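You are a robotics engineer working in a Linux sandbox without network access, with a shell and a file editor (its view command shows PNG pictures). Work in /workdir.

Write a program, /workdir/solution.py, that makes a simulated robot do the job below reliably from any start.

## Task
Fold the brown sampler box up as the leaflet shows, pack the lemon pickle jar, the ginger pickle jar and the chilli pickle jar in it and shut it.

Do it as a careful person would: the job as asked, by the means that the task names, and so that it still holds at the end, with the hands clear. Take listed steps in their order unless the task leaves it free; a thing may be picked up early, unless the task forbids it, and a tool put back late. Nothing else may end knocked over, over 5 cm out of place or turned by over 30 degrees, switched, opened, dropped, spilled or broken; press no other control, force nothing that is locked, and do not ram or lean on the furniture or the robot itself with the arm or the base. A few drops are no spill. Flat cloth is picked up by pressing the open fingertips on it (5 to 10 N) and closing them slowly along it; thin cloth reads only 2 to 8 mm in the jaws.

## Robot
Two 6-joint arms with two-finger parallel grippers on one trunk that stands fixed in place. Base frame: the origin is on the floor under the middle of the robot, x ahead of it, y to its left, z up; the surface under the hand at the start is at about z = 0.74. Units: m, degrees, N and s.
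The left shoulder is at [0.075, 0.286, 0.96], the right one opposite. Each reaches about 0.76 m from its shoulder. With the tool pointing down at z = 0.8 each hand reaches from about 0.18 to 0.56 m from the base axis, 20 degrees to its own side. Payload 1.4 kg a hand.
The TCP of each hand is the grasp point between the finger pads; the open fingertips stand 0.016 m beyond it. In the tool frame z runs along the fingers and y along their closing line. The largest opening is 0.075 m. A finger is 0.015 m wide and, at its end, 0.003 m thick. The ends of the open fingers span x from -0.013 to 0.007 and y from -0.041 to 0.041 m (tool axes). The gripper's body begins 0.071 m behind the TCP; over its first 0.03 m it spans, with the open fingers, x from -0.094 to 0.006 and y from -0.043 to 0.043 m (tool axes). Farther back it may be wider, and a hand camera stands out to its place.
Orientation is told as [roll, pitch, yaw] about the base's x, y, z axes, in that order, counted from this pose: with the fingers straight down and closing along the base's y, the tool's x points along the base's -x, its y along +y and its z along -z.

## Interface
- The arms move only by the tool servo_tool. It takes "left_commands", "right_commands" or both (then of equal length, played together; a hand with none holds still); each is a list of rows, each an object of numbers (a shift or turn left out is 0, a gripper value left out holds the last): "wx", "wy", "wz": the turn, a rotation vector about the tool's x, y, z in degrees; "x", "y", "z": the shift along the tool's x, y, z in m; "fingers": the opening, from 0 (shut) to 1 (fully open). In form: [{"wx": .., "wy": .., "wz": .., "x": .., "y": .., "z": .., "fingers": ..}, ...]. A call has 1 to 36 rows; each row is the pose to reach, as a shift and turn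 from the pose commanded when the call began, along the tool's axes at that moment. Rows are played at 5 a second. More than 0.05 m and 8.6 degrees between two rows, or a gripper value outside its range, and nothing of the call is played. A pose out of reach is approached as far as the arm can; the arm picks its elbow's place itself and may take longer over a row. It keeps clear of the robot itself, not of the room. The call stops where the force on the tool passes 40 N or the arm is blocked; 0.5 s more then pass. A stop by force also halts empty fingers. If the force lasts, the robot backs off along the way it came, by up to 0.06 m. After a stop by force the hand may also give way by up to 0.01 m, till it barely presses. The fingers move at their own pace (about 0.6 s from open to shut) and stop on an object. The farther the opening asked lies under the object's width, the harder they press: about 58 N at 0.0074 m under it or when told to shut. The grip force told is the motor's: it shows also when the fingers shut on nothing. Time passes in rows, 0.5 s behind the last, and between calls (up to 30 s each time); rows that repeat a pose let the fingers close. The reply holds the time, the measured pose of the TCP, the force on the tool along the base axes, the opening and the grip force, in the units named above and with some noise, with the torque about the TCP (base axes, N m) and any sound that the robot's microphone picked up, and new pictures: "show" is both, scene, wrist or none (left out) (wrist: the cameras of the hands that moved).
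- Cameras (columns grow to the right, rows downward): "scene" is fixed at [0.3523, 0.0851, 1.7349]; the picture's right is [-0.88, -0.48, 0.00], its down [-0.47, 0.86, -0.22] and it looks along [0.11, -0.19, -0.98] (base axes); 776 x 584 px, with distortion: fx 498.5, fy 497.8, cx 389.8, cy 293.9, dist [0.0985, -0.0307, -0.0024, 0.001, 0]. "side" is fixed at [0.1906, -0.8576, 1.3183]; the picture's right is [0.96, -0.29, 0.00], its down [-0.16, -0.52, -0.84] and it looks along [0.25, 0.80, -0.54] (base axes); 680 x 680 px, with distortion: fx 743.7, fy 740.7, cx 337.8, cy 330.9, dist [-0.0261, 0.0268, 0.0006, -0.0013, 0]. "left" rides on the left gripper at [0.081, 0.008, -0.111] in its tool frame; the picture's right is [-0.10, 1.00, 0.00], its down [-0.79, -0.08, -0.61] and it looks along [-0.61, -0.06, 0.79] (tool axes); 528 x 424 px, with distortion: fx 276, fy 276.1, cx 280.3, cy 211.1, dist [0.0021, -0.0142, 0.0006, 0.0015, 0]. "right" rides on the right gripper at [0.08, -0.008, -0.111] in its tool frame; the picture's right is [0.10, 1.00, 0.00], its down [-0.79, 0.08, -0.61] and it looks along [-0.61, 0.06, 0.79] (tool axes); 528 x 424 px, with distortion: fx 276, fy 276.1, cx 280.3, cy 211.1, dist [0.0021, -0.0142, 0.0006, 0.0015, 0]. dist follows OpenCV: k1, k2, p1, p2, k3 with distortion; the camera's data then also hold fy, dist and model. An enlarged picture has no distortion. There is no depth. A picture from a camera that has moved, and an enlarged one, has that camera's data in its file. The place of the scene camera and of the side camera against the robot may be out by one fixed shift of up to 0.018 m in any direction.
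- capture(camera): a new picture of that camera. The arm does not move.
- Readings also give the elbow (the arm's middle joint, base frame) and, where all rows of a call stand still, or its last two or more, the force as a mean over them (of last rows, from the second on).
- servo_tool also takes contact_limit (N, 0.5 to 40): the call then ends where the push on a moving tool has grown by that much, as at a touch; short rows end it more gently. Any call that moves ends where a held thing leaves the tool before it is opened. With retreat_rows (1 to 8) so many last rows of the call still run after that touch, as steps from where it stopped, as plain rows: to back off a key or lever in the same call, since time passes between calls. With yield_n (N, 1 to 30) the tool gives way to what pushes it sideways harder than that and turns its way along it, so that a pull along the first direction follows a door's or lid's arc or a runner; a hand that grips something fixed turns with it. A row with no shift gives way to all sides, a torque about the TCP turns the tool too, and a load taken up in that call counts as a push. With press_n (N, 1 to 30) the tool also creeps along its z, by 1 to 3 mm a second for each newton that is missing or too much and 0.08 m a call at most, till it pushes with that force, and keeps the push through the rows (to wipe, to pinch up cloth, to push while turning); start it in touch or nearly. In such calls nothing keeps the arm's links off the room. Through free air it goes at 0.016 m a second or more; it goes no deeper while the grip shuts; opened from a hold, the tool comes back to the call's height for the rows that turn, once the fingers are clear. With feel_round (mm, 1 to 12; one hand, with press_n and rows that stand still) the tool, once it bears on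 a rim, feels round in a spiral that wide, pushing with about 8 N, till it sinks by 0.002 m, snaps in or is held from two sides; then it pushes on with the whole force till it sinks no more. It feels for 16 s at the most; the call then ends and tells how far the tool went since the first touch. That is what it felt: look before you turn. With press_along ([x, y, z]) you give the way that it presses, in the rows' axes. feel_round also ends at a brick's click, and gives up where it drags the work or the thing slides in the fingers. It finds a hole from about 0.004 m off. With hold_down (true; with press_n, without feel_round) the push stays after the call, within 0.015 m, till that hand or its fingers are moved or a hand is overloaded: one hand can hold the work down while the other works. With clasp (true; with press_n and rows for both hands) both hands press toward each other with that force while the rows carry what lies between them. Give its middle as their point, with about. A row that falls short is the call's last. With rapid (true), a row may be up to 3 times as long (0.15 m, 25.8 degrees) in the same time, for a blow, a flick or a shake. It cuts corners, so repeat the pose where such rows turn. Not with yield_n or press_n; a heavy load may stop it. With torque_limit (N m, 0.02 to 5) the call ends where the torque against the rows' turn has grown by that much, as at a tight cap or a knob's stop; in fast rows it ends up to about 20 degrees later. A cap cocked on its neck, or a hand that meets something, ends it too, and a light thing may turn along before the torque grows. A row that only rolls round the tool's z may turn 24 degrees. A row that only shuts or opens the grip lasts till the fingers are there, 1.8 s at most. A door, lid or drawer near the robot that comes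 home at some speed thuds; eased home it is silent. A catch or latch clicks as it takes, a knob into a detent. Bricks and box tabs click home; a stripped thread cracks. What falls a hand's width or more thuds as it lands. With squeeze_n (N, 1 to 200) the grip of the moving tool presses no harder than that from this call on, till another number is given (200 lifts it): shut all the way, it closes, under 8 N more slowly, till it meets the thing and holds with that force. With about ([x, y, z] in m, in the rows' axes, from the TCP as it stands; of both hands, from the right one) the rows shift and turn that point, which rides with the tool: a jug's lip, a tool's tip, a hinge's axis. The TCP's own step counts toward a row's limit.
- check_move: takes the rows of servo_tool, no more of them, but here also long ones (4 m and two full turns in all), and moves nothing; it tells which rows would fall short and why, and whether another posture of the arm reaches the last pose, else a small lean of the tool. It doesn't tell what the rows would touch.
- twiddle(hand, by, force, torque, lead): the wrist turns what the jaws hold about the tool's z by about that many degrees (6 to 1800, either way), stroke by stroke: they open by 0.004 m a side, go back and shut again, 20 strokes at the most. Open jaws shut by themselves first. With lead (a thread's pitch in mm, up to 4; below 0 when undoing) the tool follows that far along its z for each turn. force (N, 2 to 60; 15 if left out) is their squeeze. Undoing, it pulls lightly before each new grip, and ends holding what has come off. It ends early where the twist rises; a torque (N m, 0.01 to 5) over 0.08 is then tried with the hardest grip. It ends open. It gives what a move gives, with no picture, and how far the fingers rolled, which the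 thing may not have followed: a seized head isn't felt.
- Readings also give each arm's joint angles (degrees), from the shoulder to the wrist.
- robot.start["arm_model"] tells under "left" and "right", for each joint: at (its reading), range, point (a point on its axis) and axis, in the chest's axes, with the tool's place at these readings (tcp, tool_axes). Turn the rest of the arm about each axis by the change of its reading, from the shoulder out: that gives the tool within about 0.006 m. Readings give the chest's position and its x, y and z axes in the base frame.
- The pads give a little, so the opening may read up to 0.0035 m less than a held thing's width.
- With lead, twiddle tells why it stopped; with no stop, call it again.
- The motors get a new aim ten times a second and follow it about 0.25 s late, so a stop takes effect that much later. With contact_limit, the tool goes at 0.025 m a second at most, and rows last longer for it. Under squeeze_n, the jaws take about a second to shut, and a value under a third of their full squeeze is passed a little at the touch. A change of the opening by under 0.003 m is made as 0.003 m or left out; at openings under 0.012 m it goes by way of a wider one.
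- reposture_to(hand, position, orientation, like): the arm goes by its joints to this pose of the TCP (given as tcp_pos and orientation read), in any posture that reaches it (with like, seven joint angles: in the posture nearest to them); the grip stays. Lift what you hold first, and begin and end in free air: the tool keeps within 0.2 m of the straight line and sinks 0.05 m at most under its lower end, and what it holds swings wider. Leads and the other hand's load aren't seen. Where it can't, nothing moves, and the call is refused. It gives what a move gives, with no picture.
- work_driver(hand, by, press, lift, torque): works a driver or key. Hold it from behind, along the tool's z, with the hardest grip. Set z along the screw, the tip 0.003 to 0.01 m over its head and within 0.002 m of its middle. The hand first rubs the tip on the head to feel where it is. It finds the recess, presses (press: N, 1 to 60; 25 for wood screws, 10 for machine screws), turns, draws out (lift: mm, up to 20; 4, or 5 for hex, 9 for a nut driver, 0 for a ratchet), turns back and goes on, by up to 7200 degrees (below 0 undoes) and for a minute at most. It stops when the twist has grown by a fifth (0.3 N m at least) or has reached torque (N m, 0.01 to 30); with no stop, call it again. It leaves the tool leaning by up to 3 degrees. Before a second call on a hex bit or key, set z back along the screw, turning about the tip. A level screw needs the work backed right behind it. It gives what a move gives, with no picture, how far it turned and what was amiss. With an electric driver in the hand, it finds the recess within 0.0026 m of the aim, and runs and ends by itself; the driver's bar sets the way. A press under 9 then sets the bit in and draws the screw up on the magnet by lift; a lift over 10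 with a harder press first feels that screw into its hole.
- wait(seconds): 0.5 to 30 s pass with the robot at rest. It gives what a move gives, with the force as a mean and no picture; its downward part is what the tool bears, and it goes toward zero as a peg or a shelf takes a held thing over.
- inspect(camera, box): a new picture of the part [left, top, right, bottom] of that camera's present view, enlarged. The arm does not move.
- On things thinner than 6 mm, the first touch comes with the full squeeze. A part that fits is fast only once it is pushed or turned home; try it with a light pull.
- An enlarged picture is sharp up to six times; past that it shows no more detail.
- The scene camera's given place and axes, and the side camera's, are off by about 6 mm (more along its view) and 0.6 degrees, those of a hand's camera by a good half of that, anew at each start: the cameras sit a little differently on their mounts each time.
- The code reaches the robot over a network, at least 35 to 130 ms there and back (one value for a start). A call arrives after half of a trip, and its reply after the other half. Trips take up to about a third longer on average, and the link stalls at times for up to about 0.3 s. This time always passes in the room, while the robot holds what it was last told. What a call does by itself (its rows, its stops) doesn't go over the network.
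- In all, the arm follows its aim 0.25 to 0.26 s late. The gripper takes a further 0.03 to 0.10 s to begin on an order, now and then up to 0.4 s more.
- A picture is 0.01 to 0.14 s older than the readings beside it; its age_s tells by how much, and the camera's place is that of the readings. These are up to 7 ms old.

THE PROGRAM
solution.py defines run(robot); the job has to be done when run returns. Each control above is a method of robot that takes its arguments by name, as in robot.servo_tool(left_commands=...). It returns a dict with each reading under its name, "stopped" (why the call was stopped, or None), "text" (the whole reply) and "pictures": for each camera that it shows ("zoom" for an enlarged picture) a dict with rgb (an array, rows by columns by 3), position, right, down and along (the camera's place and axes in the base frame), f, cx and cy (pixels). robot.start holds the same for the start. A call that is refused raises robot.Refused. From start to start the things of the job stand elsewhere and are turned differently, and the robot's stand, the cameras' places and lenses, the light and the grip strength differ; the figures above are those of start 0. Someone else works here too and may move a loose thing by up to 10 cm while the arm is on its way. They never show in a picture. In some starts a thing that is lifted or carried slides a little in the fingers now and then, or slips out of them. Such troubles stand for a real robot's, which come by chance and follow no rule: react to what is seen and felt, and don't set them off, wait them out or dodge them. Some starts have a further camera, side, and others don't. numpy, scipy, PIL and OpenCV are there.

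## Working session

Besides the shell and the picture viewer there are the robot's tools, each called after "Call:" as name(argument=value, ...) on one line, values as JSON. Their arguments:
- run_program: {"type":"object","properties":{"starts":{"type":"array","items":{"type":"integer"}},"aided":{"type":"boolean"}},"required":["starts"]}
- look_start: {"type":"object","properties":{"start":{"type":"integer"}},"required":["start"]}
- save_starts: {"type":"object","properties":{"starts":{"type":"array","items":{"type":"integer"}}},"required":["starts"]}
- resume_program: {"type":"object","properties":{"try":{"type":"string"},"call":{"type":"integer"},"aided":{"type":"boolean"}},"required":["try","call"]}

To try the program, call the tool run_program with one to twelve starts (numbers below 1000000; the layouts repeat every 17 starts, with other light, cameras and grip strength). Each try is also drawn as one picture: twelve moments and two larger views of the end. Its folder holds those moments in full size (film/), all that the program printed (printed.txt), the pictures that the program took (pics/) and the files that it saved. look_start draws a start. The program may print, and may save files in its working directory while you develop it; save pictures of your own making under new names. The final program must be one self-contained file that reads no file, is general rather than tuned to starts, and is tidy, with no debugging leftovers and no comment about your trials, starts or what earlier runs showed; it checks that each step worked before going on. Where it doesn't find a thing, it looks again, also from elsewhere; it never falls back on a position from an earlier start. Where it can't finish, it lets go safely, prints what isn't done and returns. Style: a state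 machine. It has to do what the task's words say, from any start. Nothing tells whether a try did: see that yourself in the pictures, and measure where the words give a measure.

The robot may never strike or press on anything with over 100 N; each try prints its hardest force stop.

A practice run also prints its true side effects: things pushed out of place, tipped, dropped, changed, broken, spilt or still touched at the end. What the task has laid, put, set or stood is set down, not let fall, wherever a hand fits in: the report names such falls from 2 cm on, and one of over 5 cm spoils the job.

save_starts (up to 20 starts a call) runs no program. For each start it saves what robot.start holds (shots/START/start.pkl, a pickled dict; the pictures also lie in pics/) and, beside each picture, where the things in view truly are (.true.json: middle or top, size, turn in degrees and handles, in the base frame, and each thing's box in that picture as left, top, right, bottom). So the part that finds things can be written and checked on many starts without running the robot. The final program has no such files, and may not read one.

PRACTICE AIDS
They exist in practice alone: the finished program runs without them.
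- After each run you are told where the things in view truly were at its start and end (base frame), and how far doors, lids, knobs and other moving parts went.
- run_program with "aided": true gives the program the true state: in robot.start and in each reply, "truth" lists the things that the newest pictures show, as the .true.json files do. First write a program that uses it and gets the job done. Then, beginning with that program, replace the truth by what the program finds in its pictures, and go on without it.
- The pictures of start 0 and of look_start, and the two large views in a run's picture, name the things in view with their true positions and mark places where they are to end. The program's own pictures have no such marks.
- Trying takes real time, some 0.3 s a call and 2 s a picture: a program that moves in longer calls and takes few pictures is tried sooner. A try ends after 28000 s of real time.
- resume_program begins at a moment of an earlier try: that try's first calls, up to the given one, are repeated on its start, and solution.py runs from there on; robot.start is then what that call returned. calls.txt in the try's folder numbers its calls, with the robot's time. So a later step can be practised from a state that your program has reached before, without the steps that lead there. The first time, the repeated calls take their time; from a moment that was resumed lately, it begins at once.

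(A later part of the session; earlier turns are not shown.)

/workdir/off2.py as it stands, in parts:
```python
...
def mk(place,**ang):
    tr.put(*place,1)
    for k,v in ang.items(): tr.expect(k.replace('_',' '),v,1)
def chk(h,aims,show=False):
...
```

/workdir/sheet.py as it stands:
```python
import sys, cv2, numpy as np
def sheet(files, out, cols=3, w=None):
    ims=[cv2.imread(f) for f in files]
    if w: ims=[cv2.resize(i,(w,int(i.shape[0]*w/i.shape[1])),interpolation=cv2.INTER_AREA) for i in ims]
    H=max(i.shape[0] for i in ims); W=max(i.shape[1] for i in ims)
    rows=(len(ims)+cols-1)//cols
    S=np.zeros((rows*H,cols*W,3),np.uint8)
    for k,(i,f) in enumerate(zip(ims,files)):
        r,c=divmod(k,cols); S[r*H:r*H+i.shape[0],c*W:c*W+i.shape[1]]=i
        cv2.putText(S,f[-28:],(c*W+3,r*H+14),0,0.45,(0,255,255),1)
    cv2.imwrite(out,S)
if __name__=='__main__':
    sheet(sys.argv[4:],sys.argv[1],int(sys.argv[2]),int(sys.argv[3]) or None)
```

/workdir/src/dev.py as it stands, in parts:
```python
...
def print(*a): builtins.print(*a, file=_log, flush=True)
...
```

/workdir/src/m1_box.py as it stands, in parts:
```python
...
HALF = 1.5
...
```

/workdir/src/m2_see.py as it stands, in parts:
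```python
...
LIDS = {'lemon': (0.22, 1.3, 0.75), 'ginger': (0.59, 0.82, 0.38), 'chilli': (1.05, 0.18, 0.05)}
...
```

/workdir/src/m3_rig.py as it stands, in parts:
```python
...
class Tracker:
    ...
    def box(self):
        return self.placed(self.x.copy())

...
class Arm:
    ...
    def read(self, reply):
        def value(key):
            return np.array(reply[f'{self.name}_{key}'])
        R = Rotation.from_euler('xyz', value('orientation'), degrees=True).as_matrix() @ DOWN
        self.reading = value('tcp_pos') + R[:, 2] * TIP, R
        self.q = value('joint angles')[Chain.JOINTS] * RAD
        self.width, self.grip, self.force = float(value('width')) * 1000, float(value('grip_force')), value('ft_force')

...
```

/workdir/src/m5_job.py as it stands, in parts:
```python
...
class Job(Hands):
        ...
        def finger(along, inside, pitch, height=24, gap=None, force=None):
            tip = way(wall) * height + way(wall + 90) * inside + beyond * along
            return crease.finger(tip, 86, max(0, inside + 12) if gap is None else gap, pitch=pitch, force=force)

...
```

```bash
cd /workdir && cat src/m6_run.py src/dev.py src/dry.py show.sh off2.py
```

```text
    # ---- the machine

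    def free_hands(self):
        """Lets go of whatever the hands hold, without dropping it, and draws them back."""
        for hand, arm in self.arms.items():
            pose, holds = arm.pose, arm.grip > 8 and arm.width > 1
            if holds and arm.width > 36 and pose.tip[2] > TABLE + 0.02:
                self.go(hand, [raised(pose, 11 - (pose.tip[2] - TABLE) * 1000)], contact_limit=12)
                pose = arm.pose
            if self.planner(hand, arm.width).gaps(arm.q[None])['card'][0] < 0.03 or pose.tip[2] < TABLE + 0.05:
                pose = pose._replace(opening=min(arm.width + 12, 75) if holds else None)
                self.go(hand, [pose] * 3 + [withdrawn(pose, 30), raised(withdrawn(pose, 30), 50)], squeeze_n=200)
        self.pinching.clear()

    def recover(self):
        self.free_hands()
        for hand in HANDS:
            self.rest(hand)
        self.tracker.loosen(10, **{name: 10 for name in NAMES[1:] if self.tracker.angle(name) > 10})
        self.locate('scene')

    def work(self, state):
        failures = collections.Counter()
        while state:
            try:
                state = state()
            except Trouble as trouble:
                print(f'{state.__name__}: {trouble}')
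                failures[state.__name__] += 1
                if failures[state.__name__] > 2:
                    return
                self.recover()


def run(robot):
    job = Job(robot)
    job.work(job.survey)


# ================================================================ development harness
import builtins, pickle, glob, os, time as _time, traceback, inspect as _ins
np.set_printoptions(precision=0, suppress=True, linewidth=200)
_log = open('log.txt', 'w')
def print(*a): builtins.print(*a, file=_log, flush=True)
TRUE = {'front wall': 'front', 'wall top': 'top', 'inner wall': 'inner', 'back wall': 'back', 'lid': 'lid', 'lid flap': 'flap'}
for _a, _b in (('left', 'far'), ('right', 'near')):
    TRUE.update({_a + ' side': _b + ' wall', _a + ' front ear': _b + ' front ear', _a + ' back ear': _b + ' back ear', _a + ' lid wing': _b + ' wing'})
def short(n): return ''.join(w[0] for w in n.split()[:-1]).upper() + n.split()[-1][:3 if ' ' not in n else 2]
class Proxy:
    def __init__(s, robot): s.robot, s.start, s.n, s.last, s.truth = robot, robot.start, 0, robot.start, {}
    def __getattr__(s, name):
        def call(**k):
            r = getattr(s.robot, name)(**k); s.n += 1
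            if 'time' in r: s.last = r
            if name in ('capture', 'inspect') and 'truth' in r: s.truth = {t['name']: t for t in r['truth']}
            odd = [l for l in r['text'].split('\n') if not l.startswith(('left_', 'right_', 'chest', 'time', 'left joints', 'right joints', 'stops so far'))]
            if odd and name == 'servo_tool': print('   !', where(), ' | '.join(odd).replace('out of reach, approached as far as the arm can', 'OOR').replace('; the commanded pose is now the measured one', '').replace(' (the readings are from after the stop)', '')[:200])
            return r
        return call
def where():
    f = _ins.currentframe(); out = []
    while f:
        if hasattr(Job, f.f_code.co_name) and f.f_code.co_name not in ('go', 'look', 'locate', 'work', 'see_jars'): out.append('%s:%d' % (f.f_code.co_name, f.f_lineno))
        f = f.f_back
    return out[0].split(':')[0] + '<' + out[1] if len(out) > 1 and hasattr(Hands, out[0].split(':')[0]) else out[0] if out else ''
class D: job = None; k = 0; state = ''; quiet = False
def overlay(view, fit, text):
    tr, p = D.job.tracker, view.picture; im = p.rgb[:, :, ::-1].copy(); eye = tr.eye(view)
    panel, flat = tr.outline.visible(tr.x[6:20], tr.box.local(eye.origin))[:2]; Rs, ts = unfold(tr.x[6:20])
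    X = eye.local(tr.box.point(np.einsum('nij,nj->ni', Rs[panel], flat) + ts[panel])) / 1000
    for uv in np.clip(p.pixels(X[X[:, 2] > .03]), -99, 9999): cv2.circle(im, (int(uv[0] * 4), int(uv[1] * 4)), 4, (0, 255, 0) if fit else (0, 0, 255), -1, cv2.LINE_AA, 2)
    im = cv2.resize(im, (528, int(im.shape[0] * 528 / im.shape[1])), interpolation=cv2.INTER_AREA)[:424]
    cv2.putText(im, text, (3, 36), 0, .6, (0, 255, 255), 1, cv2.LINE_AA); cv2.imwrite('a%03d.png' % D.k, im); D.k += 1
def compare():
    tr, T = D.job.tracker, D.job.rig.robot.truth; out = ''
    for n, m in TRUE.items():
        t = T.get('brown sampler box ' + n)
        if t and (abs(t['now'] - D.seen.get(m, (0, 0))[0]) > 2 or abs(tr.angle(m) - t['now'] - D.seen.get(m, (0, 0))[1]) > 2.5):
            out += ' %s=%.0f%+.0f' % (short(m), t['now'], tr.angle(m) - t['now']); D.seen[m] = t['now'], tr.angle(m) - t['now']
    b = T.get('brown sampler box')
    if b:
        e = np.r_[(tr.x[:2] - b['centre'][:2]) * 1000, tr.heading - b['yaw'] + 90]; at = np.r_[np.array(b['centre'][:2]) * 1000, b['yaw'] - 90, b['tilt']]
        if np.abs(at - D.seen.get('at', 0)).max() > 2.5: out += ' box(%.0f %.0f %.0f t%.0f)' % tuple(at); D.seen['at'] = at
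        if np.abs(e - D.seen.get('e', 0)).max() > 2: out += ' err(%.0f %.0f %.1f)' % tuple(e); D.seen['e'] = e
    return out
D.seen = {}
_observe, _move = Tracker.observe, Rig.move
def observe(tr, view):
    fit = _observe(tr, view); text = where()
    if text.startswith('search'): return fit
    s = 'NONE' if fit is None else 's%.2f z%.0f' % (np.average(fit['support'], weights=fit['weight']), fit['surprise']); c = compare()
    if c or fit is None or fit['surprise'] > 20 or D.state in WATCH: print('  a%d %s %s %s%s' % (D.k, view.camera[0].upper(), text, s, c))
    overlay(view, fit, text); return fit
def move(rig, ways, *a, **k):
    try: _move(rig, ways, *a, **k)
    finally:
        if D.state in WATCH and not where().startswith('travel'):
            B = rig.tracker.box
            for h in ways:
                arm = rig.arms[h]; extra = ''
                if WATCH[D.state]:
                    cam = WATCH[D.state] if WATCH[D.state] != 'hand' else h; extra = 'a%d' % D.k
                    x, P, post = rig.tracker.x.copy(), rig.tracker.P.copy(), dict(rig.tracker.posture)
                    overlay(rig.view(cam, B.point((-40, 0, 30)), .2), None, where()); extra += compare()
                    rig.tracker.x, rig.tracker.P, rig.tracker.posture = x, P, post
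                print('    %s %s tip%s F%s w%.1f g%.0f %s' % (where(), h[0], B.local(arm.pose.tip), arm.force @ B.axes, arm.width, arm.grip, extra))
Tracker.observe, Rig.move = observe, move
def run(robot):
    proxy = Proxy(robot)
    if robot.start['time'] > .5:
        num = os.getcwd().split('start')[-1]; best = None
        for f in sorted(glob.glob('/workdir/runs/*_start%s/snap*.pkl' % num)):
            n, state, last, blob = pickle.load(open(f, 'rb'))
            d = abs(last['time'] - robot.start['time']) * .002 + sum(np.linalg.norm(np.array(last[h + '_tcp_pos']) - robot.start[h + '_tcp_pos']) for h in HANDS)
            if best is None or d <= best[0]: best = d, f, n, state, blob
        print('resumed', round(best[0], 4), best[1]); proxy.n, state = best[2:4]
        job = Job.__new__(Job); job.rig = Rig.__new__(Rig); job.tracker = Tracker(); blob = pickle.loads(best[4])
        job.__dict__.update(blob['job']); job.tracker.__dict__.update(blob['tracker']); job.rig.__dict__.update(blob['rig'])
        job.rig.robot, job.rig.tracker = proxy, job.tracker; job.arms = job.rig.arms = {}
        for h, d in blob['arms'].items():
            arm = job.arms[h] = Arm.__new__(Arm); arm.__dict__.update(d); arm.tracker = job.tracker
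            arm.chain = Chain.__new__(Chain); arm.chain.__dict__.update(d['chain'])
        state = FROM or state
    else: job, state = Job(proxy), 'survey'
    D.job = job
    def wrapped(name):
        method = getattr(job, name)
        def state():
            D.state = name
            blob = dict(job={k: v for k, v in job.__dict__.items() if k not in ('rig', 'tracker', 'arms') and not callable(v)},
                        tracker={k: v for k, v in job.tracker.__dict__.items() if k != 'outline'},
                        rig={k: v for k, v in job.rig.__dict__.items() if k not in ('robot', 'tracker', 'arms')},
                        arms={h: {k: (v.__dict__ if k == 'chain' else v) for k, v in a.__dict__.items() if k != 'tracker'} for h, a in job.arms.items()})
            pickle.dump((proxy.n, name, {k: v for k, v in proxy.last.items() if k != 'pictures'}, pickle.dumps(blob)), open('snap%03d.pkl' % proxy.n, 'wb'))
            print('== %s call %d t%.0f cpu%.0f' % (name, proxy.n, proxy.last['time'], _time.process_time()))
            if name == STOP: raise SystemExit
            try: return method()
            except Trouble as t:
                tb = [f for f in traceback.extract_tb(t.__traceback__) if hasattr(Job, f.name)]
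                print('TROUBLE', t, [(f.name, f.lineno) for f in tb])
                for cam in ('scene', 'left', 'right'):
                    overlay(job.rig.view(cam, job.tracker.box.point((0, 0, 30)), .3), None, 'TROUBLE'); print('  a%d %s' % (D.k - 1, compare()))
                if not RECOVER: raise SystemExit
                raise
        state.__name__ = name
        return state
    for name in STATES: setattr(job, name, wrapped(name))
    try: job.work(getattr(job, state))
    except SystemExit: pass
    except Exception: print(traceback.format_exc()[-900:])
    print('END call %d t%.0f cpu%.0f' % (proxy.n, proxy.last['time'], _time.process_time()))
STATES = 'survey clear_table side_walls back_ears front_ears roll_front lock_front back_wall wings flap pack shut inspect'.split()
WATCH, STOP, FROM, RECOVER = {}, None, None, False
# offline dry run: perfect robot that teleports; reports joint margins and gaps per move
exec(open('/workdir/off2.py').read())
import inspect as _i
OFF=sum(open('/workdir/src/'+f).read().count('\n')+2 for f in ('m0_geo.py','m1_box.py','m2_see.py','m3_rig.py','m4_hands.py'))
def require(c,p): pass
def move(s,ways,**k):
    fr=[f for f in _i.stack() if hasattr(Job,f.function) and not hasattr(Hands,f.function)][0]
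    for h,aims in ways.items():
        a=job.arms[h]; A=[x for x in aims if x.tip is not None]
        for x in aims:
            if x.opening is not None: a.width=max(x.opening,2)
        a.grip=30
        if not A: continue
        r=chk(h,[A[0]._replace(opening=a.width if A[0].opening is None else A[0].opening)]+A[1:]); park(h,A[-1]._replace(opening=None))
        if r[0]<6 or min(v for k,v in r[1].items() if k not in('card','table'))<12: print('  %s:%d %s %s'%(fr.function,fr.lineno-OFF,h[0],brief(r)))
    s.heard='click'
Rig.move=move; Rig.wait=lambda s,t:None
Hands.travel=lambda s,h,goal,carrying=None: s.go(h,[goal])
Hands.see_jars=lambda s,c:set(LIDS); Hands.look=lambda s,c:True; Hands.search=lambda s,h:None
def dry(first,last,place,**ang):
    for n in NAMES[1:]: tr.expect(n,0,1)
    mk(place,**ang); job.done=set(); job.pinching=set(); st=getattr(job,first)
    for h in HANDS: park(h)
    while st:
        n=st.__name__; st=st()
        if n==last: break
WALLS=dict(near_wall=76,far_wall=76); EARS=dict(WALLS,near_back_ear=92,far_back_ear=92,near_front_ear=80,far_front_ear=80)
TRAY=dict(EARS,near_wall=90,far_wall=90,near_front_ear=90,far_front_ear=90,front=90,top=80,inner=100)
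exec(sys.argv[1])
#!/bin/bash
# show.sh prefix cols width
cd /workdir; d=${4:-$(ls -d runs/* | tail -1)}; rm -f v/a.png; ls $d/${1:-a}*.png >/dev/null 2>&1 && python3 sheet.py v/a.png ${2:-4} ${3:-480} $d/${1:-a}*.png; cat $d/log.txt
import pickle,sys,glob,json
exec(''.join(open('/workdir/src/'+f).read()+'\n\n' for f in ('m0_geo.py','m1_box.py','m2_see.py','m3_rig.py','m4_hands.py','m5_job.py')))
np.set_printoptions(precision=0,suppress=True,linewidth=200)
class Fake:
    def __init__(s,i): s.start=pickle.load(open(f'/workdir/shots/{i}/start.pkl','rb'))
job=Job(Fake(0)); tr=job.tracker
def park(h,aim=None):
    a=job.arms[h]; aim=aim or REST[h]; a.q=a.solve(aim)[0]; a.reading=a.command=(aim.tip,aim.R)
    if aim.opening is not None: a.width=aim.opening
def mk(place,**ang):
    tr.put(*place,1)
    for k,v in ang.items(): tr.expect(k.replace('_',' '),v,1)
def chk(h,aims,show=False):
    a=job.arms[h]; q=None; Q=[]; M=[]; W=[]; w=0
    for aim in aims:
        if aim.tip is None: continue
        q,m,(t,R)=a.solve(aim,q); w=w if aim.opening is None else aim.opening
        q,m=a.chain.inverse(t,R,q); Q.append(q); M.append(min(m,q[2]/RAD-8)); W.append(w)
    P=job.planner(h,max(W)); G={k:round(g.min()*1000) for k,g in P.gaps(np.array(Q)).items()}
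    if show:
        for q,m,w in zip(Q,M,W): print('  ',np.degrees(q),round(m),{k:round(g[0]*1000) for k,g in job.planner(h,w).gaps(q[None]).items() if g[0]<.025})
    k=int(np.argmin(M))
    return round(M[k]),G,np.degrees(Q[k])
def brief(r): return 'm%d '%r[0]+(str(r[2]) if r[0]<6 else '')+' '.join('%s%d'%(k[:2],v) for k,v in r[1].items() if v<15 and k not in('card','table'))
for h in HANDS: park(h)
```

```bash
cd /workdir && cat prim.py; for d in runs/075*; do echo "== $d"; cat $d/log.txt | cut -c1-220; done
```

```text
def tips(g, h, H):
    p, R = g.meas(h); y = R[:, 1] * np.sign(R[:, 1] @ H.o); m = p + R[:, 2] * TIP
    return m - y * g.width(h) / 2, m + y * g.width(h) / 2
def claw(g, h, H, L, top=145, P=28, S=24, stages=5, e=87.0, look=False):
    """H.O on the card's mid plane at the crease, L = flap width"""
    w = min(75, L + 24); a0 = L + 10 - w
    g.go(h, [H.inner(H.pt(a0, 25), e, w), H.inner(H.pt(a0, 6), e, w)])
    def press(a, e, w, n=P): return H.inner(H.pt(a, 0), e, w, F=-H.n * n, at='mid')
    g.go(h, [H.inner(H.pt(a0, 1), e, w), press(a0, e, w, 10), press(a0, e, w, 20)], say='press')
    axis = np.cross(H.o, H.n)
    for i in range(6):
        F = g.force(h) @ H.n; cp = (g.torque(h) @ axis) / max(F, 5) * 1000
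        print('   cp', round(cp), round(F), e)
        if -w * .25 < cp < w * .2: break
        e += 1.0 if cp > 0 else -1.0
        g.go(h, [press(a0, e, w, 20)])
    e -= 1
    g.go(h, [press(-12, e, L + 12, P * .8), press(-5, e, L + 4, P)], say='close')
    g.squeeze(h, S)
    for stage in range(stages):
        tip = tips(g, h, H)[0]; w = g.width(h) * 1000
        if w < 8: break
        g.go(h, [H.inner(tip, x, w, 0, F=-H.n * P) for x in [e + 2] + steps(e + 2, top, 6) + [top] * 3], say='lift')
        if look: g.look(h)
        if g.width(h) * 1000 < w - 10: return False
        e = 89; back = tip - H.o * .007
        g.go(h, [H.inner(tip, top, L + 8, F=-H.n * P * .5)] * 2 + [H.inner(tip + H.n * .005, top, L + 10)] + [H.inner(back + H.n * .007, x, L + 16) for x in steps(top, e)], say='back')
        if look: g.look(h)
        g.go(h, [H.inner(back, e, L + 14, F=-H.n * P * .5), H.inner(back, e, w + 5, F=-H.n * P)]); g.squeeze(h, S)
        if look: g.look(h)
    return g.width(h) < .008
def bend(g, h, H, e, top, back, hold, pitch=0, r=15):
    g.go(h, [H.arc(e, 14, r=2), H.arc(e, 14, r=r, pitch=pitch), H.arc(e, 0, r=r, pitch=pitch), H.arc(e, 0, r=r, pitch=pitch)], squeeze_n=200, say='pinch')
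    g.go(h, [H.arc(x, 0, r=r, pitch=pitch) for x in steps(e, top)], say='bend')
    if hold: g.robot.wait(seconds=hold)
    g.look(h, name='bent')
    g.go(h, [H.arc(x, 0, r=r, pitch=pitch) for x in steps(top, back)] + [H.arc(back, 30, r=r + 5, pitch=pitch), H.arc(back, 30, r=75, pitch=pitch)], say='back'); g.look(h, name='free')
def finger_cloud():
    pts = []
    for t in np.arange(0, 72, 2.0):
        y = 2.5 + .19 * t if t < 25 else 7.3 + .47 * (t - 25)
        for x, k in ((5, 1), (-7, 1), (-7 - t / 2, .7), (-7 - t, .4)): pts += [(x, y * k, -t), (x, -y * k, -t)]
    return np.array(pts) / 1000
FINGER = finger_cloud()
def pushing(H, e, R, r, s, span, L, M, f=0):
    """finger behind the flap at angle e; contact about r mm from the crease, tip s mm along H.x; flap reaches span along H.x"""
    d, m = H.dir(e), H.dir(e + 90); P = FINGER @ R.T
    pd, pm, pa = P @ d * 1000, P @ m * 1000, P @ H.x * 1000 + s
    rt = r
    for _ in range(3):
        ok = (pa > span[0]) & (pa < span[1]) & (pd + rt < L); ok[:2] = True
        top = pm[ok].max(); wt = np.exp((pm[ok] - top) / 3); wt /= wt.sum(); rt = r - wt @ pd[ok]
    tip = H.O + (d * rt + H.x * s - m * (top + 1.5)) / 1000
    return W(tip - R[:, 2] * TIP, R, f, m * M / r * 1000 if M else None, tip + wt @ P[ok])
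def tipW(tip, R, f=0, F=None): return W(np.asarray(tip) - R[:, 2] * TIP, R, f, F)
def up(g, h, z=.86):
    p, R = g.cmd[h]; return W([p[0], p[1], max(p[2], z)], R)
def land(g, h, tip, R, f=0, n=18):
    g.go(h, [tipW(tip + UP * z / 1000, R, f) for z in (16, 12, 9, 6, 3, 0, -2)])
    for i in range(3):
        if g.force(h)[2] > 8 or g.meas(h)[0][2] - g.cmd[h][0][2] > .003: break
        g.go(h, [W(g.cmd[h][0] - UP * .002), W(g.cmd[h][0] - UP * .004)])
    p, Rm = g.meas(h); tip = np.r_[tip[:2], (p + Rm[:, 2] * TIP)[2]]
    g.go(h, [tipW(tip, R, f, F=-UP * n)], say='land'); return tip
def hold(g, h, tip, R, n=18):
    g.go(h, [up(g, h), tipW(tip + UP * .11, R), tipW(tip + UP * .02, R)]); return land(g, h, tip, R, 0, n)
def margin(g, h, way): return round(min(g.kin[h].ik(w[0], w[1], g.q(h))[1] for w in way))
def ear(g, h, t, s, R, top=140, lean=8, r=38, e0=-22):
    B = g.B; ax = B.D(0, s * math.sin(math.radians(lean)), math.cos(math.radians(lean)))
    H = Hinge(B.P(t * 83.2, s * 81.5, 1.5), B.D(t, 0), np.cross(B.D(1, 0), ax) * s, ax)
    way = [pushing(H, e, R, r, 24, (0, 48), 57, 0.1 * min(1, max(0, e) / 90)) for e in [e0] + steps(e0, top, 9)]
    print('ear margin', margin(g, h, way))
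    g.go(h, [up(g, h), W(way[0][0] + UP * .04, R, 0), way[0]], say='by ear')
    g.go(h, way + [way[-1]] * 5, say='ear'); g.look('side', name='ear bent')
    back = [pushing(H, e, R, 38, 28, (0, 48), 57, 0) for e in steps(top, 70, 15)]
    g.go(h, back + [W(back[-1][0] + UP * .06, R)], say='off')
def yawR(az, pitch=0):
    """tool down, camera behind, facing azimuth az, pointing forward by pitch"""
    return rot(UP, az) @ rot([0, 1, 0], -pitch) @ DOWN
BASE = {'left': np.array([.06, .3, 0]), 'right': np.array([.06, -.3, 0])}
def radial(h, p): d = p - BASE[h]; return math.degrees(math.atan2(d[1], d[0]))
def refresh(g): g.see(g.robot.capture(camera='scene')['truth']); return g.B
def carry(g, h, c, u, lift=.003):
    B = g.B; p, R = g.cmd[h]; u0 = math.degrees(math.atan2(B.R[1, 0], B.R[0, 0])); way = [W(p + UP * lift, R)]
    for k in np.linspace(0, 1, 9)[1:]:
        Q = rot(UP, (u - u0) * k); way.append(W(B.c + (np.r_[c, .74] - B.c) * k + Q @ (p - B.c) + UP * lift, Q @ R))
    g.go(h, way + [W(way[-1][0] - UP * lift, way[-1][1])], step=.02, turn=5, say='carry')
def off(g, h, to=None, R=None):
    p, R0 = g.cmd[h]; way = [W(p + UP * .02, R0), W([p[0], p[1], max(p[2] + .02, .85)], R0)]
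    g.go(h, way + ([tipW(to, R0 if R is None else R)] if to is not None else []))
def chain(H, a, psi, r, out=1.5):
    return H.O + (H.dir(a) * 49.1 + H.dir(a + psi / 2) * 6.9 + H.dir(a + psi) * r + H.dir(a + psi - 90) * out) / 1000
def cs(a): return math.cos(math.radians(a)), math.sin(math.radians(a))
def lidline(B, back, lid):
    """lid hinge point, direction along the lid, inside normal"""
    c, s = cs(back); O = B.P(-86.5 - 48.9 * c, 0, 1.5 + 48.9 * s); c, s = cs(back + lid)
    return O, B.D(-c, 0, s), B.D(s, 0, c)
def wingW(B, back, lid, s, a, kap, f, sl=122, r=20, out=0):
    O, ax, n = lidline(B, back, lid); c, t = cs(a); d = B.D(0, s) * c + n * t; ck, sk = cs(kap)
    R = frame(-(ax * ck + d * sk), ax * sk - d * ck)
    return tipW(O + B.D(0, s) * .077 + ax * sl / 1000 + d * r / 1000 - R[:, 2] * out / 1000, R, f / 1000)
def tilt(g, h, a):
    B = g.B; p, R = g.cmd[h]; O = B.P(88, 0, 0)
    return [W(O + Q @ (p - O), Q @ R) for Q in [rot(B.D(0, 1), x) for x in steps(0, a, 4)]]
def fly(g, h, *targets):
    k = g.kin[h]; q0, _ = k.ik(*g.cmd[h], g.q(h)); out = []
    for w in targets:
        q1, m = k.ik(w[0], w[1], k.seed(w[0], w[1]))
        if m < 1: print('fly margin', round(m), np.degrees(q1).round())
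        n = int(np.degrees(np.abs(q1 - q0)).max() / 7) + 1
        out += [W(*k.fk(q0 + (q1 - q0) * i / n)[:2], w[2]) for i in range(1, n)] + [w]; q0 = q1
    return out
def flapW(B, back, lid, a, pitch, f, v=25, r=18, out=0):
    O, ax, n = lidline(B, back, lid); H = Hinge(O + ax * .163 + B.D(0, 1) * v / 1000, ax, n, B.D(0, 1))
    w = H.arc(a, f, r=r, pitch=pitch); return W(w[0] - w[1][:, 2] * out / 1000, w[1], w[2])
def wingS(B, back, lid, s, v, nin, nout, f=None, sl=122):
    O, ax, n = lidline(B, back, lid); R = frame(-ax, -B.D(0, s))
    return tipW(O + B.D(0, s) * v / 1000 + ax * sl / 1000 + n * (nin + nout) / 2000, R, (nin - nout if f is None else f) / 1000)
def lidpose(g):
    from scipy.optimize import least_squares
    T = {t['name'][18:]: t for t in g.truth}
    def res(x):
        O, ax, n = lidline(g.B, *x); r = [(x[0] - 30) * .02, (x[1] - 40) * .02]
        if 'lid' in T: r += [*(O + ax * .0815 - T['lid']['centre']) * 1000, (x[1] - T['lid']['now']) * 3]
        if 'back wall' in T: r += [(x[0] - T['back wall']['now']) * 3]
        if 'lid flap' in T: c, s = cs(T['lid flap']['now']); r += [*(O + ax * (.163 + .02 * c) + n * .02 * s - T['lid flap']['centre']) * 1000]
        return r
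    x = least_squares(res, [30, 40]); print('   lid', x.x.round(), round(x.cost)); return x.x
def cornerW(B, a, lean, F=None, w=70, d=16, push=0):
    c, s = cs(a); C = B.P(-86.5 - 49.5 * c - 2 * s + push, 0, 1.5 + 49.5 * s - c); c, s = cs(lean)
    R = frame(B.D(s, 0, -c), B.D(-1, 0)); tip = C + R[:, 2] * d / 1000 + R[:, 0] * (7 + d) / 1000
    return W(tip - R[:, 2] * TIP, R, w / 1000, F, C)
def tuckW(B, th, a, e=50, r=27, w=42, v=0):
    c, s = cs(th); E = B.P(-86.5 + 163 * c, v, 50.4 + 163 * s); c, s = cs(th - a); tip = E + B.D(c, 0, s) * r / 1000 + B.D(-s, 0, c) * .003
    c, s = cs(e); R = frame(B.D(-c, 0, -s), B.D(0, 1)); return W(tip + B.D(-s, 0, c) * w / 2000 - R[:, 2] * TIP, R, w / 1000)
def packjar(g, h, c, pitch, to):
    B = g.B; c = np.r_[c, .766]; R = yawR(radial(h, c), pitch)
    g.go(h, fly(g, h, W(c + UP * .1 - R[:, 2] * .03, R, .075)) + [W(c - R[:, 2] * .05, R), W(c, R)], say='at jar')
    g.go(h, [W(f=0)] * 3, say='grip'); g.go(h, [W(c + UP * .09, R)]); g.robot.wait(seconds=1)
    az = math.degrees(math.atan2(B.R[1, 0], B.R[0, 0])) - 90; R2 = yawR(az, pitch); p = B.P(*to, 30)
    g.go(h, [W(p + UP * .09, R2), W(p + UP * .02, R2), W(p + UP * .005, R2), W(p, R2), W(p, R2)], say='set')
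    g.go(h, [W(f=.054)] * 2 + [W(p + UP * .05, R2), W(p + UP * .11, R2)])
== runs/075_start0
== survey call 0 t0 cpu0
  a0 S survey:1222 s0.80 z0 box(341 -120 58 t0) err(0 11 0.1)
  a1 R survey:1229 s0.77 z1 err(-3 9 0.2)
  a3 L survey:1229 s0.78 z4 err(1 5 -0.3)
== clear_table call 14 t29 cpu4
TROUBLE there is no free place for the lemon jar [('clear_table', 1247), ('shift_jar', 1201)]
  a8 
  a9 
  a10 
END call 24 t40 cpu7
== runs/075_start3
== survey call 0 t0 cpu0
  a0 S survey:1222 s0.81 z0 box(433 -123 70 t0) err(12 16 0.2)
  a1 R survey:1229 s0.78 z3 err(9 13 0.1)
  a3 L survey:1229 s0.73 z8 err(10 7 0.2)
== clear_table call 14 t31 cpu4
== side_walls call 15 t31 cpu4
TROUBLE no side wall is within reach [('side_walls', 1262)]
  a6 
  a7 
  a8 
END call 18 t31 cpu5
== runs/075_start6
== survey call 0 t0 cpu0
  a0 S survey:1222 s0.78 z0 box(310 -193 51 t0) err(15 -6 0.6)
  a1 R survey:1229 s0.81 z4 err(15 -1 0.7)
== clear_table call 14 t28 cpu4
  a5 S find_jars<clear_table:1241 s0.78 z0 err(17 0 -0.0)
  a6 L look_out<pick:1160 NONE
  a8 L shift_jar<clear_table:1247 NONE
  a9 R look_out<pick:1160 NONE
  a11 R shift_jar<clear_table:1247 NONE
  a12 S find_jars<clear_table:1241 s0.78 z0 err(21 2 -0.1)
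== side_walls call 36 t64 cpu7
  a13 S approach<side_walls:1263 s0.77 z26 err(18 1 -0.0)
   ! claw:1299 stopped in row 8 (right hand): the force on the tool passed its limit at 41 N
TROUBLE stopped in row 8 (right hand): the force on the tool passed its limit at 41 N (the readings are from after the stop); the commanded pose is now the measured one [('side_walls', 1264), ('claw', 1299), ('go', 974)]
  a15  Nwa=11-11
  a16 
  a17 
END call 45 t78 cpu8
== runs/075_start7
== survey call 0 t0 cpu0
  a0 S survey:1222 s0.81 z0 box(395 -64 16 t0) err(-8 -8 -1.1)
  a1 R survey:1229 s0.76 z9 err(-1 -2 -0.6)
  a2 R survey:1229 s0.78 z2 err(-1 -4 -0.5)
  a3 L survey:1229 s0.75 z3 err(-1 -2 -0.6)
== clear_table call 14 t30 cpu4
  a10 L pick<shift_jar:1189 NONE
== side_walls call 44 t76 cpu9
   ! claw:1291 stopped in row 9 (right hand): the force on the tool passed its limit at 40 N
TROUBLE stopped in row 9 (right hand): the force on the tool passed its limit at 40 N (the readings are from after the stop); the commanded pose is now the measured one [('side_walls', 1264), ('claw', 1291), ('go', 974)]
  a18 
  a19 
  a20 
END call 51 t82 cpu9
```

```bash
cd /workdir && ls runs/075_start6 runs/075_start6/pics | head -80; python3 - <<'P'
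import cv2,glob,numpy as np
ims=[cv2.resize(cv2.imread(glob.glob(f'shots/{i}/pics/*scene.png')[0]),(388,292),interpolation=cv2.INTER_AREA) for i in range(17)]
for i,im in enumerate(ims): cv2.putText(im,str(i),(5,25),0,.8,(0,255,255),2)
ims+= [np.zeros_like(ims[0])]*3
cv2.imwrite('v/all.png',np.vstack([np.hstack(ims[i*5:i*5+5]) for i in range(4)]))
P
```

```text
runs/075_start6:
a000.png
a001.png
a002.png
a003.png
a004.png
a005.png
a006.png
a007.png
a008.png
a009.png
a010.png
a011.png
a012.png
a013.png
a014.png
a015.png
a016.png
a017.png
calls.txt
film
film.png
log.txt
pics
printed.txt
snap000.pkl
snap014.pkl
snap036.pkl
solution.py

runs/075_start6/pics:
000_left.json
000_left.png
000_right.json
000_right.png
000_scene.json
000_scene.png
000_side.json
000_side.png
003_scene.json
003_scene.png
004_scene.json
004_scene.png
006_right.json
006_right.png
009_right.json
009_right.png
013_left.json
013_left.png
015_left.json
015_left.png
018_scene.json
018_scene.png
020_left.json
020_left.png
022_left.json
022_left.png
029_left.json
029_left.png
033_right.json
033_right.png
035_right.json
035_right.png
041_right.json
041_right.png
044_scene.json
044_scene.png
046_zoom.json
046_zoom.png
047_right.json
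047_right.png
053_zoom.json
053_zoom.png
054_left.json
054_left.png
055_right.json
055_right.png
```

View /workdir/v/all.png

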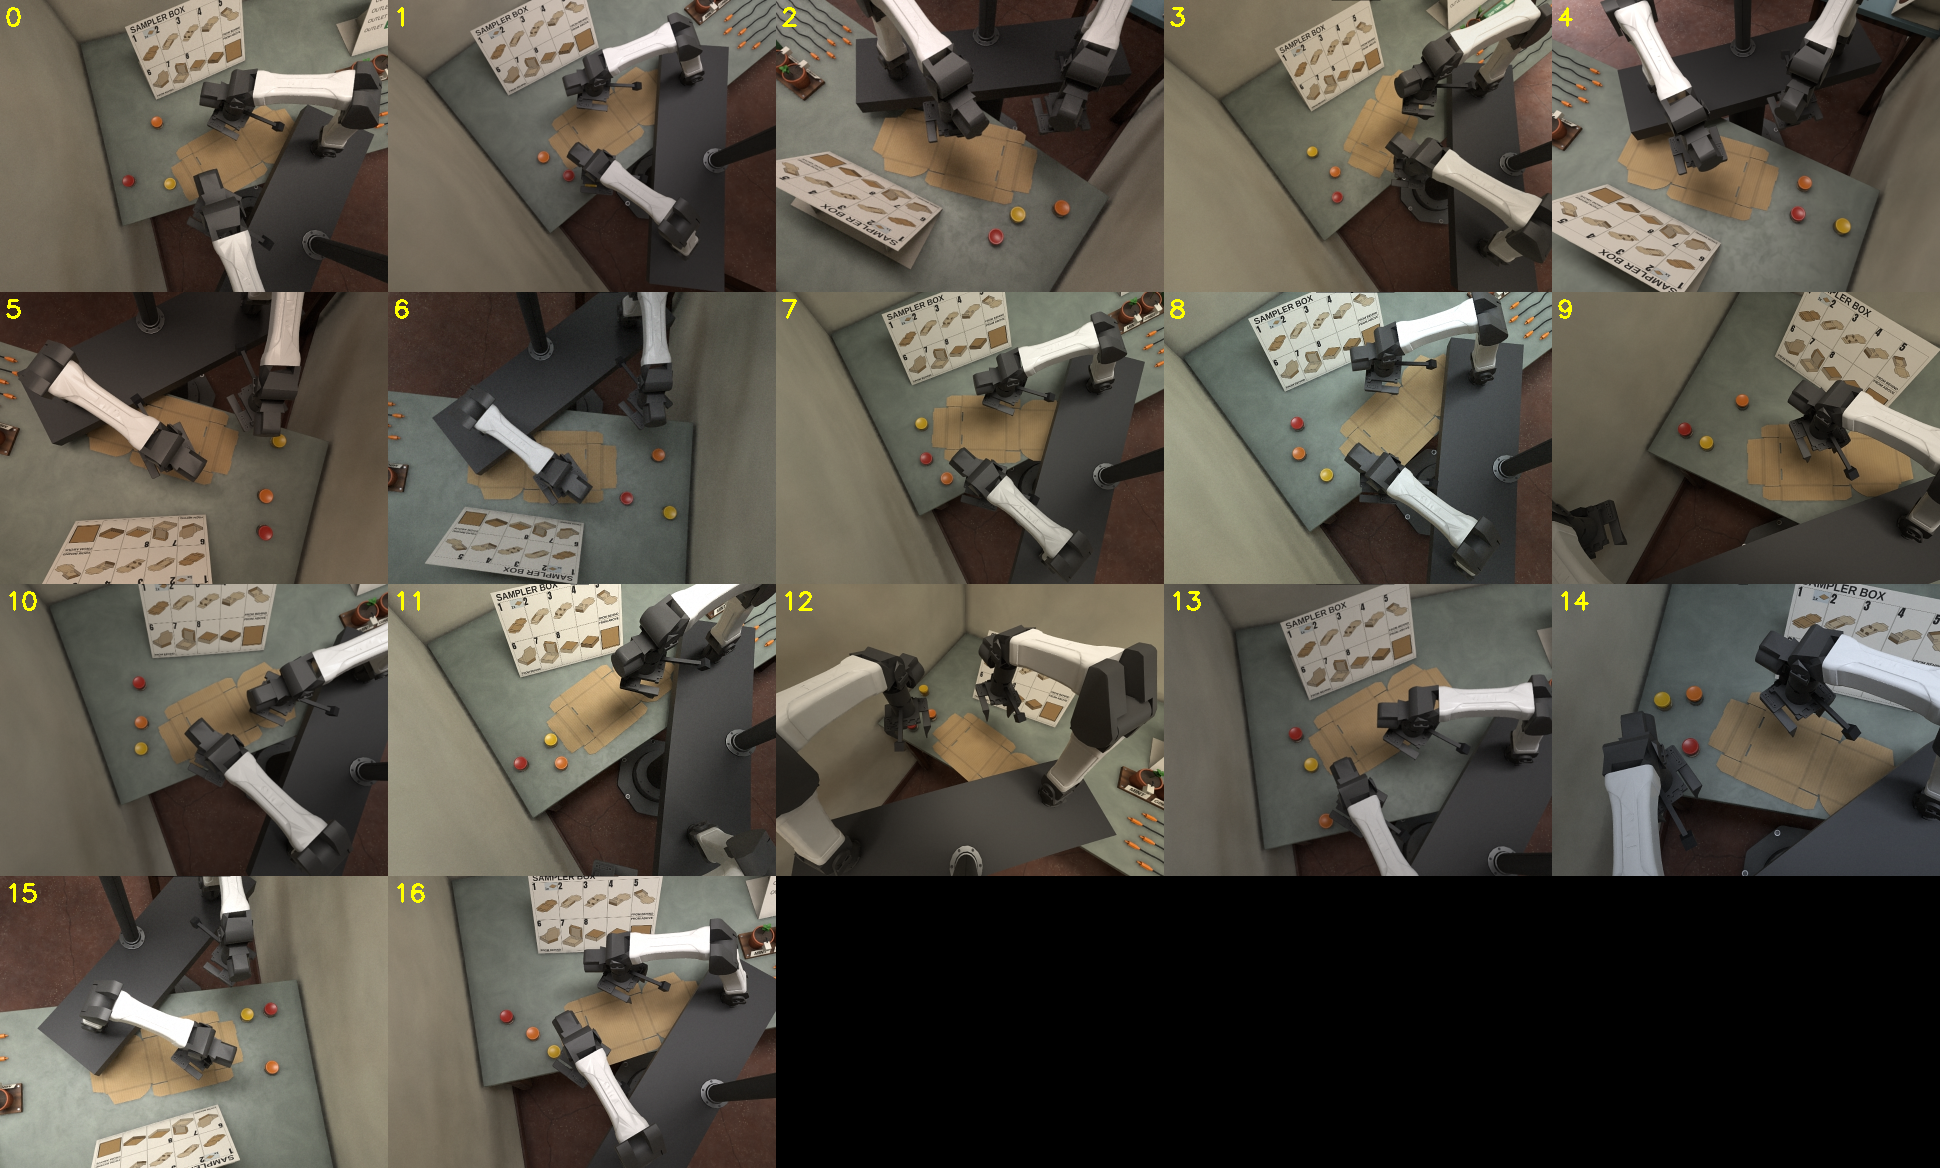

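```bash
cd /workdir && tail -12 runs/075_start6/calls.txt | cut -c1-250; python3 sheet.py v/a.png 3 520 runs/075_start6/a01[3-7].png runs/075_start7/a020.png; python3 - <<'P'
import pickle
s=pickle.load(open('/workdir/shots/0/start.pkl','rb'))
print(s.keys()); print(s['arm_model']['right'])
P
```

```text
34 58.6 s capture
35 63.7 s servo_tool
36 63.7 s capture
37 67.4 s servo_tool
38 67.5 s inspect
39 67.9 s capture
40 70.6 s servo_tool
41 76.2 s servo_tool
42 78.3 s servo_tool
43 78.4 s inspect
44 78.5 s capture
45 78.6 s capture
dict_keys(['stopped', 'text', 'time', 'left_tcp_pos', 'left_orientation', 'left_ft_force', 'left_torque', 'left_width', 'left_grip_force', 'left_joint angles', 'left_elbow', 'right_tcp_pos', 'right_orientation', 'right_ft_force', 'right_torque', 'right_width', 'right_grip_force', 'right_joint angles', 'right_elbow', 'chest position', 'chest axes', 'pictures', 'arm_model'])
{'at': [16.48, 14.05, 0.0, 95.15, 70.6, 89.75, 16.35], 'range': [[-148.0, 173.0], [-88.0, 118.0], [0.0, 0.0], [2.0, 175.0], [-88.0, 88.0], [2.0, 178.0], [-118.0, 118.0]], 'point': [[0.06, -0.3, -0.0409], [0.0792, -0.2943, 0.0], [0.0792, -0.2943, 0.0], [0.1406, -0.2761, 0.2561], [0.3814, -0.2049, 0.2322], [0.4195, -0.1936, 0.1583], [0.3817, -0.2046, 0.1229]], 'axis': [[0.0, 0.0, 1.0], [-0.2837, 0.9589, 0.0], [0.0, 0.0, 0.0], [-0.2837, 0.9589, 0.0], [-0.2837, 0.9589, 0.0], [-0.9589, -0.2837, -0.0035], [0.0021, 0.0052, -1.0]], 'slides': [False, False, False, False, False, False, False], 'tcp': [0.338, -0.2041, -0.0082], 'tool_axes': [[-1.0, -0.0022, -0.0021], [-0.0022, 1.0, 0.0052], [0.0021, 0.0052, -1.0]]}
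```

View /workdir/v/a.png

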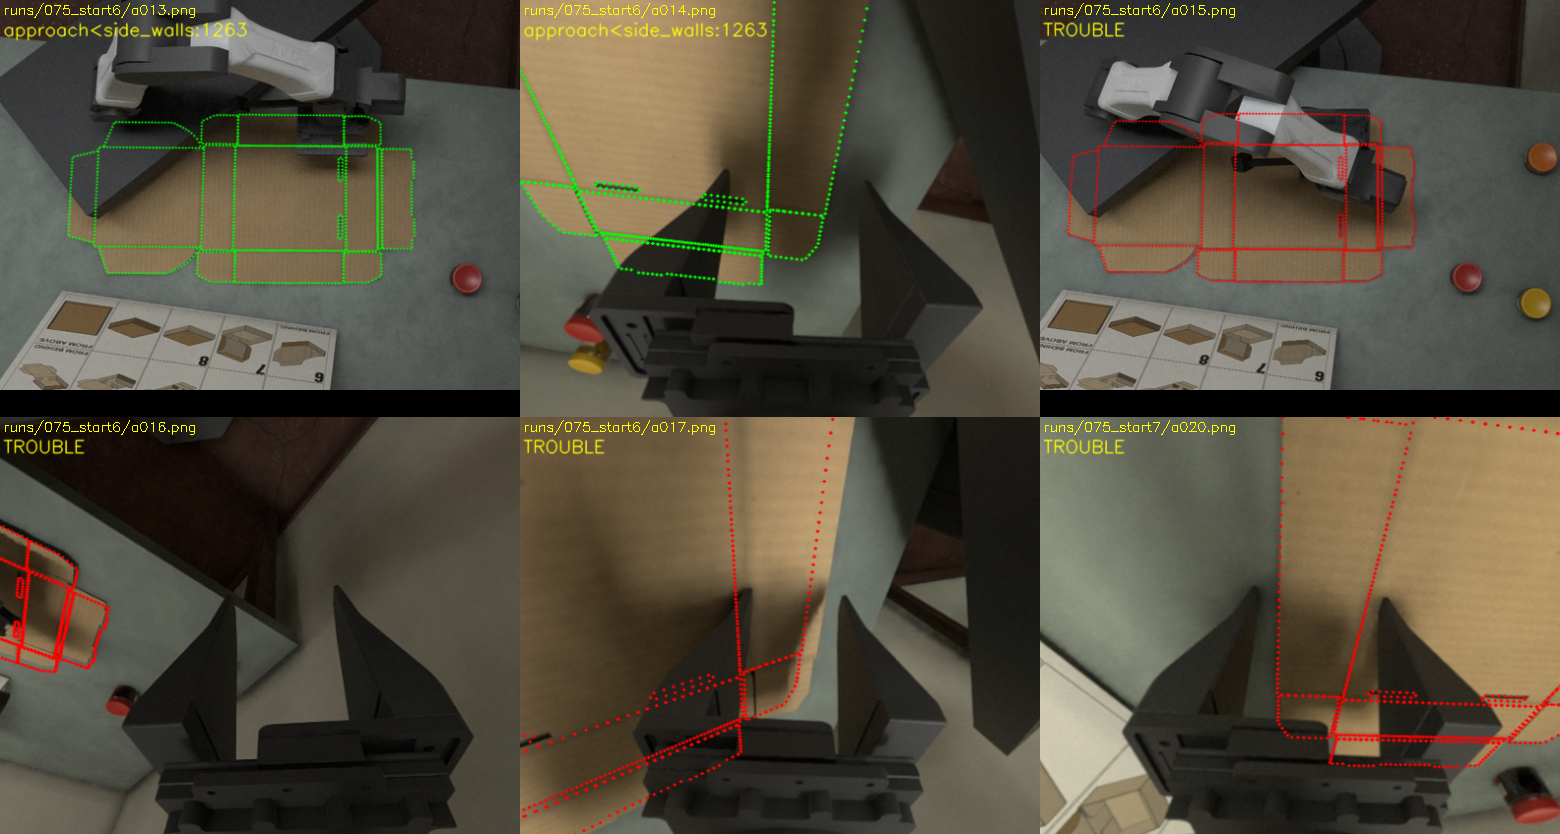

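```bash
cd /workdir && cat > t20.py <<'P'
exec(open('/workdir/off2.py').read())
def truth(i):
    T={}
    for f in glob.glob(f'shots/{i}/pics/*.true.json'):
        d=json.load(open(f)); d=d if isinstance(d,list) else d.get('things',d)
        for t in d: T[t['name']]=t
    return T
LAY={}
for i in range(17):
    T=truth(i); b=T['brown sampler box']
    LAY[i]=dict(box=(b['centre'][0],b['centre'][1],b['yaw']-90),jars={j:T[j+' pickle jar']['centre'][:2] for j in LIDS if j+' pickle jar' in T})
pickle.dump(LAY,open('lay.pkl','wb'))
def room(h,s,u,cam,pitch=0,top=145):
    crease=tr.box.crease((u,s*81.5,HALF),(0,s,0),(cam,0,0))
    aims=[crease.finger(np.array([-14,0,z]),87,74,pitch=pitch) for z in (60,0)]+[crease.finger(np.zeros(3),top,45,pitch=pitch)]
    r=chk(h,aims); G={k:v for k,v in r[1].items() if k not in('table','card')}
    return r[0],min(G.values()),min(G,key=G.get)
for i in range(17):
    mk(LAY[i]['box']); out='%2d (%.3f %.3f %2.0f)'%(i,*LAY[i]['box'])
    for h,s,cam in (('right',-1,-1),('right',1,-1),('left',1,1),('left',-1,1),('left',1,-1)):
        best=max(((lambda r:(min(r[0],10)*2 if r[0]>0 else -99)+min(r[1],20),)[0](r:=room(h,s,u,cam)),u,r) for u in (0,-25,25,-50,50))
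        out+=' | %s%+d%+d u%3d m%3d %s%3d'%(h[0],s,cam,best[1],best[2][0],best[2][2][:2],best[2][1])
    print(out)
P
python3 t20.py
```

```text
 0 (0.341 -0.120 58) | r-1-1 u 50 m 25 le 35 | r+1-1 u 50 m 10 ch 55 | l+1+1 u 50 m-99 ch 38 | l-1+1 u 50 m-99 ch 69 | l+1-1 u 50 m-99 ch 55
 1 (0.375 -0.111 41) | r-1-1 u-50 m 33 le 11 | r+1-1 u 50 m 18 le 89 | l+1+1 u 50 m-99 ch 82 | l-1+1 u 50 m-99 le 61 | l+1-1 u 50 m-99 ch101
 2 (0.342 -0.080 68) | r-1-1 u 50 m 18 le 70 | r+1-1 u-25 m 11 ch 24 | l+1+1 u 50 m-99 ch 31 | l-1+1 u 50 m-99 ch 64 | l+1-1 u 50 m-99 ch 53
 3 (0.433 -0.123 70) | r-1-1 u-25 m 12 le-30 | r+1-1 u 50 m-99 le 98 | l+1+1 u 50 m-99 ch 68 | l-1+1 u 50 m-99 le 43 | l+1-1 u 50 m-99 ch110
 4 (0.335 -0.209 55) | r-1-1 u 50 m 32 le-16 | r+1-1 u 50 m 13 ch 51 | l+1+1 u 50 m-99 ch 14 | l-1+1 u 50 m-99 le 37 | l+1-1 u 50 m-99 ch 47
 5 (0.308 -0.092 46) | r-1-1 u 50 m 32 le 59 | r+1-1 u 50 m 34 ch 30 | l+1+1 u 50 m-99 ch 20 | l-1+1 u 50 m-99 ch 43 | l+1-1 u 50 m-99 ch 30
 6 (0.310 -0.193 51) | r-1-1 u 50 m 35 le  3 | r+1-1 u 50 m 22 ch 28 | l+1+1 u 50 m-99 ch 15 | l-1+1 u 50 m-99 ch 49 | l+1-1 u 50 m-99 ch 28
 7 (0.395 -0.064 16) | r-1-1 u-25 m 10 le 45 | r+1-1 u  0 m 18 ar102 | l+1+1 u 50 m-99 ch 88 | l-1+1 u 50 m-99 ch 53 | l+1-1 u 50 m-99 ch 85
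 8 (0.323 -0.123 52) | r-1-1 u 50 m 30 le 37 | r+1-1 u 50 m 21 ch 40 | l+1+1 u 50 m-99 ch 22 | l-1+1 u 50 m-99 ch 55 | l+1-1 u 50 m-99 ch 40
 9 (0.344 -0.137 71) | r-1-1 u 50 m 24 le 41 | r+1-1 u-25 m 10 ch 25 | l+1+1 u 50 m-99 ch 31 | l-1+1 u 50 m-99 ch 69 | l+1-1 u 50 m-99 ch 49
10 (0.443 0.019 50) | r-1-1 u-50 m  4 le 41 | r+1-1 u 50 m-99 ar 36 | l+1+1 u 50 m-99 wa 67 | l-1+1 u 50 m-99 wa 57 | l+1-1 u 50 m-99 wa 73
11 (0.409 -0.085 50) | r-1-1 u 25 m  9 le  6 | r+1-1 u-25 m 11 ch 79 | l+1+1 u 50 m-99 ch 94 | l-1+1 u 50 m-99 le 62 | l+1-1 u 50 m-99 ch121
12 (0.327 -0.128 35) | r-1-1 u 50 m 33 le 20 | r+1-1 u 50 m 34 ch 60 | l+1+1 u  0 m-99 ch 18 | l-1+1 u 50 m-99 ch 61 | l+1-1 u 50 m-99 ch 60
13 (0.503 -0.160 65) | r-1-1 u 50 m-99 le-50 | r+1-1 u 50 m-99 le 47 | l+1+1 u 50 m-99 ch 80 | l-1+1 u 50 m-99 ch 42 | l+1-1 u 50 m-99 le 90
14 (0.380 -0.140 30) | r-1-1 u-50 m 33 le  2 | r+1-1 u 50 m 29 le 56 | l+1+1 u 50 m-99 ch 58 | l-1+1 u 50 m-99 le 35 | l+1-1 u 50 m-99 ch 71
15 (0.335 -0.186 51) | r-1-1 u 50 m 32 le -7 | r+1-1 u 50 m 16 ch 53 | l+1+1 u 50 m-99 ch 40 | l-1+1 u 50 m-99 le 47 | l+1-1 u 50 m-99 ch 53
16 (0.338 -0.038 52) | r-1-1 u 50 m 18 le 78 | r+1-1 u 50 m 16 ar 24 | l+1+1 u 50 m-99 ch 42 | l-1+1 u 50 m-99 ch 21 | l+1-1 u 50 m-99 ch 55
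```

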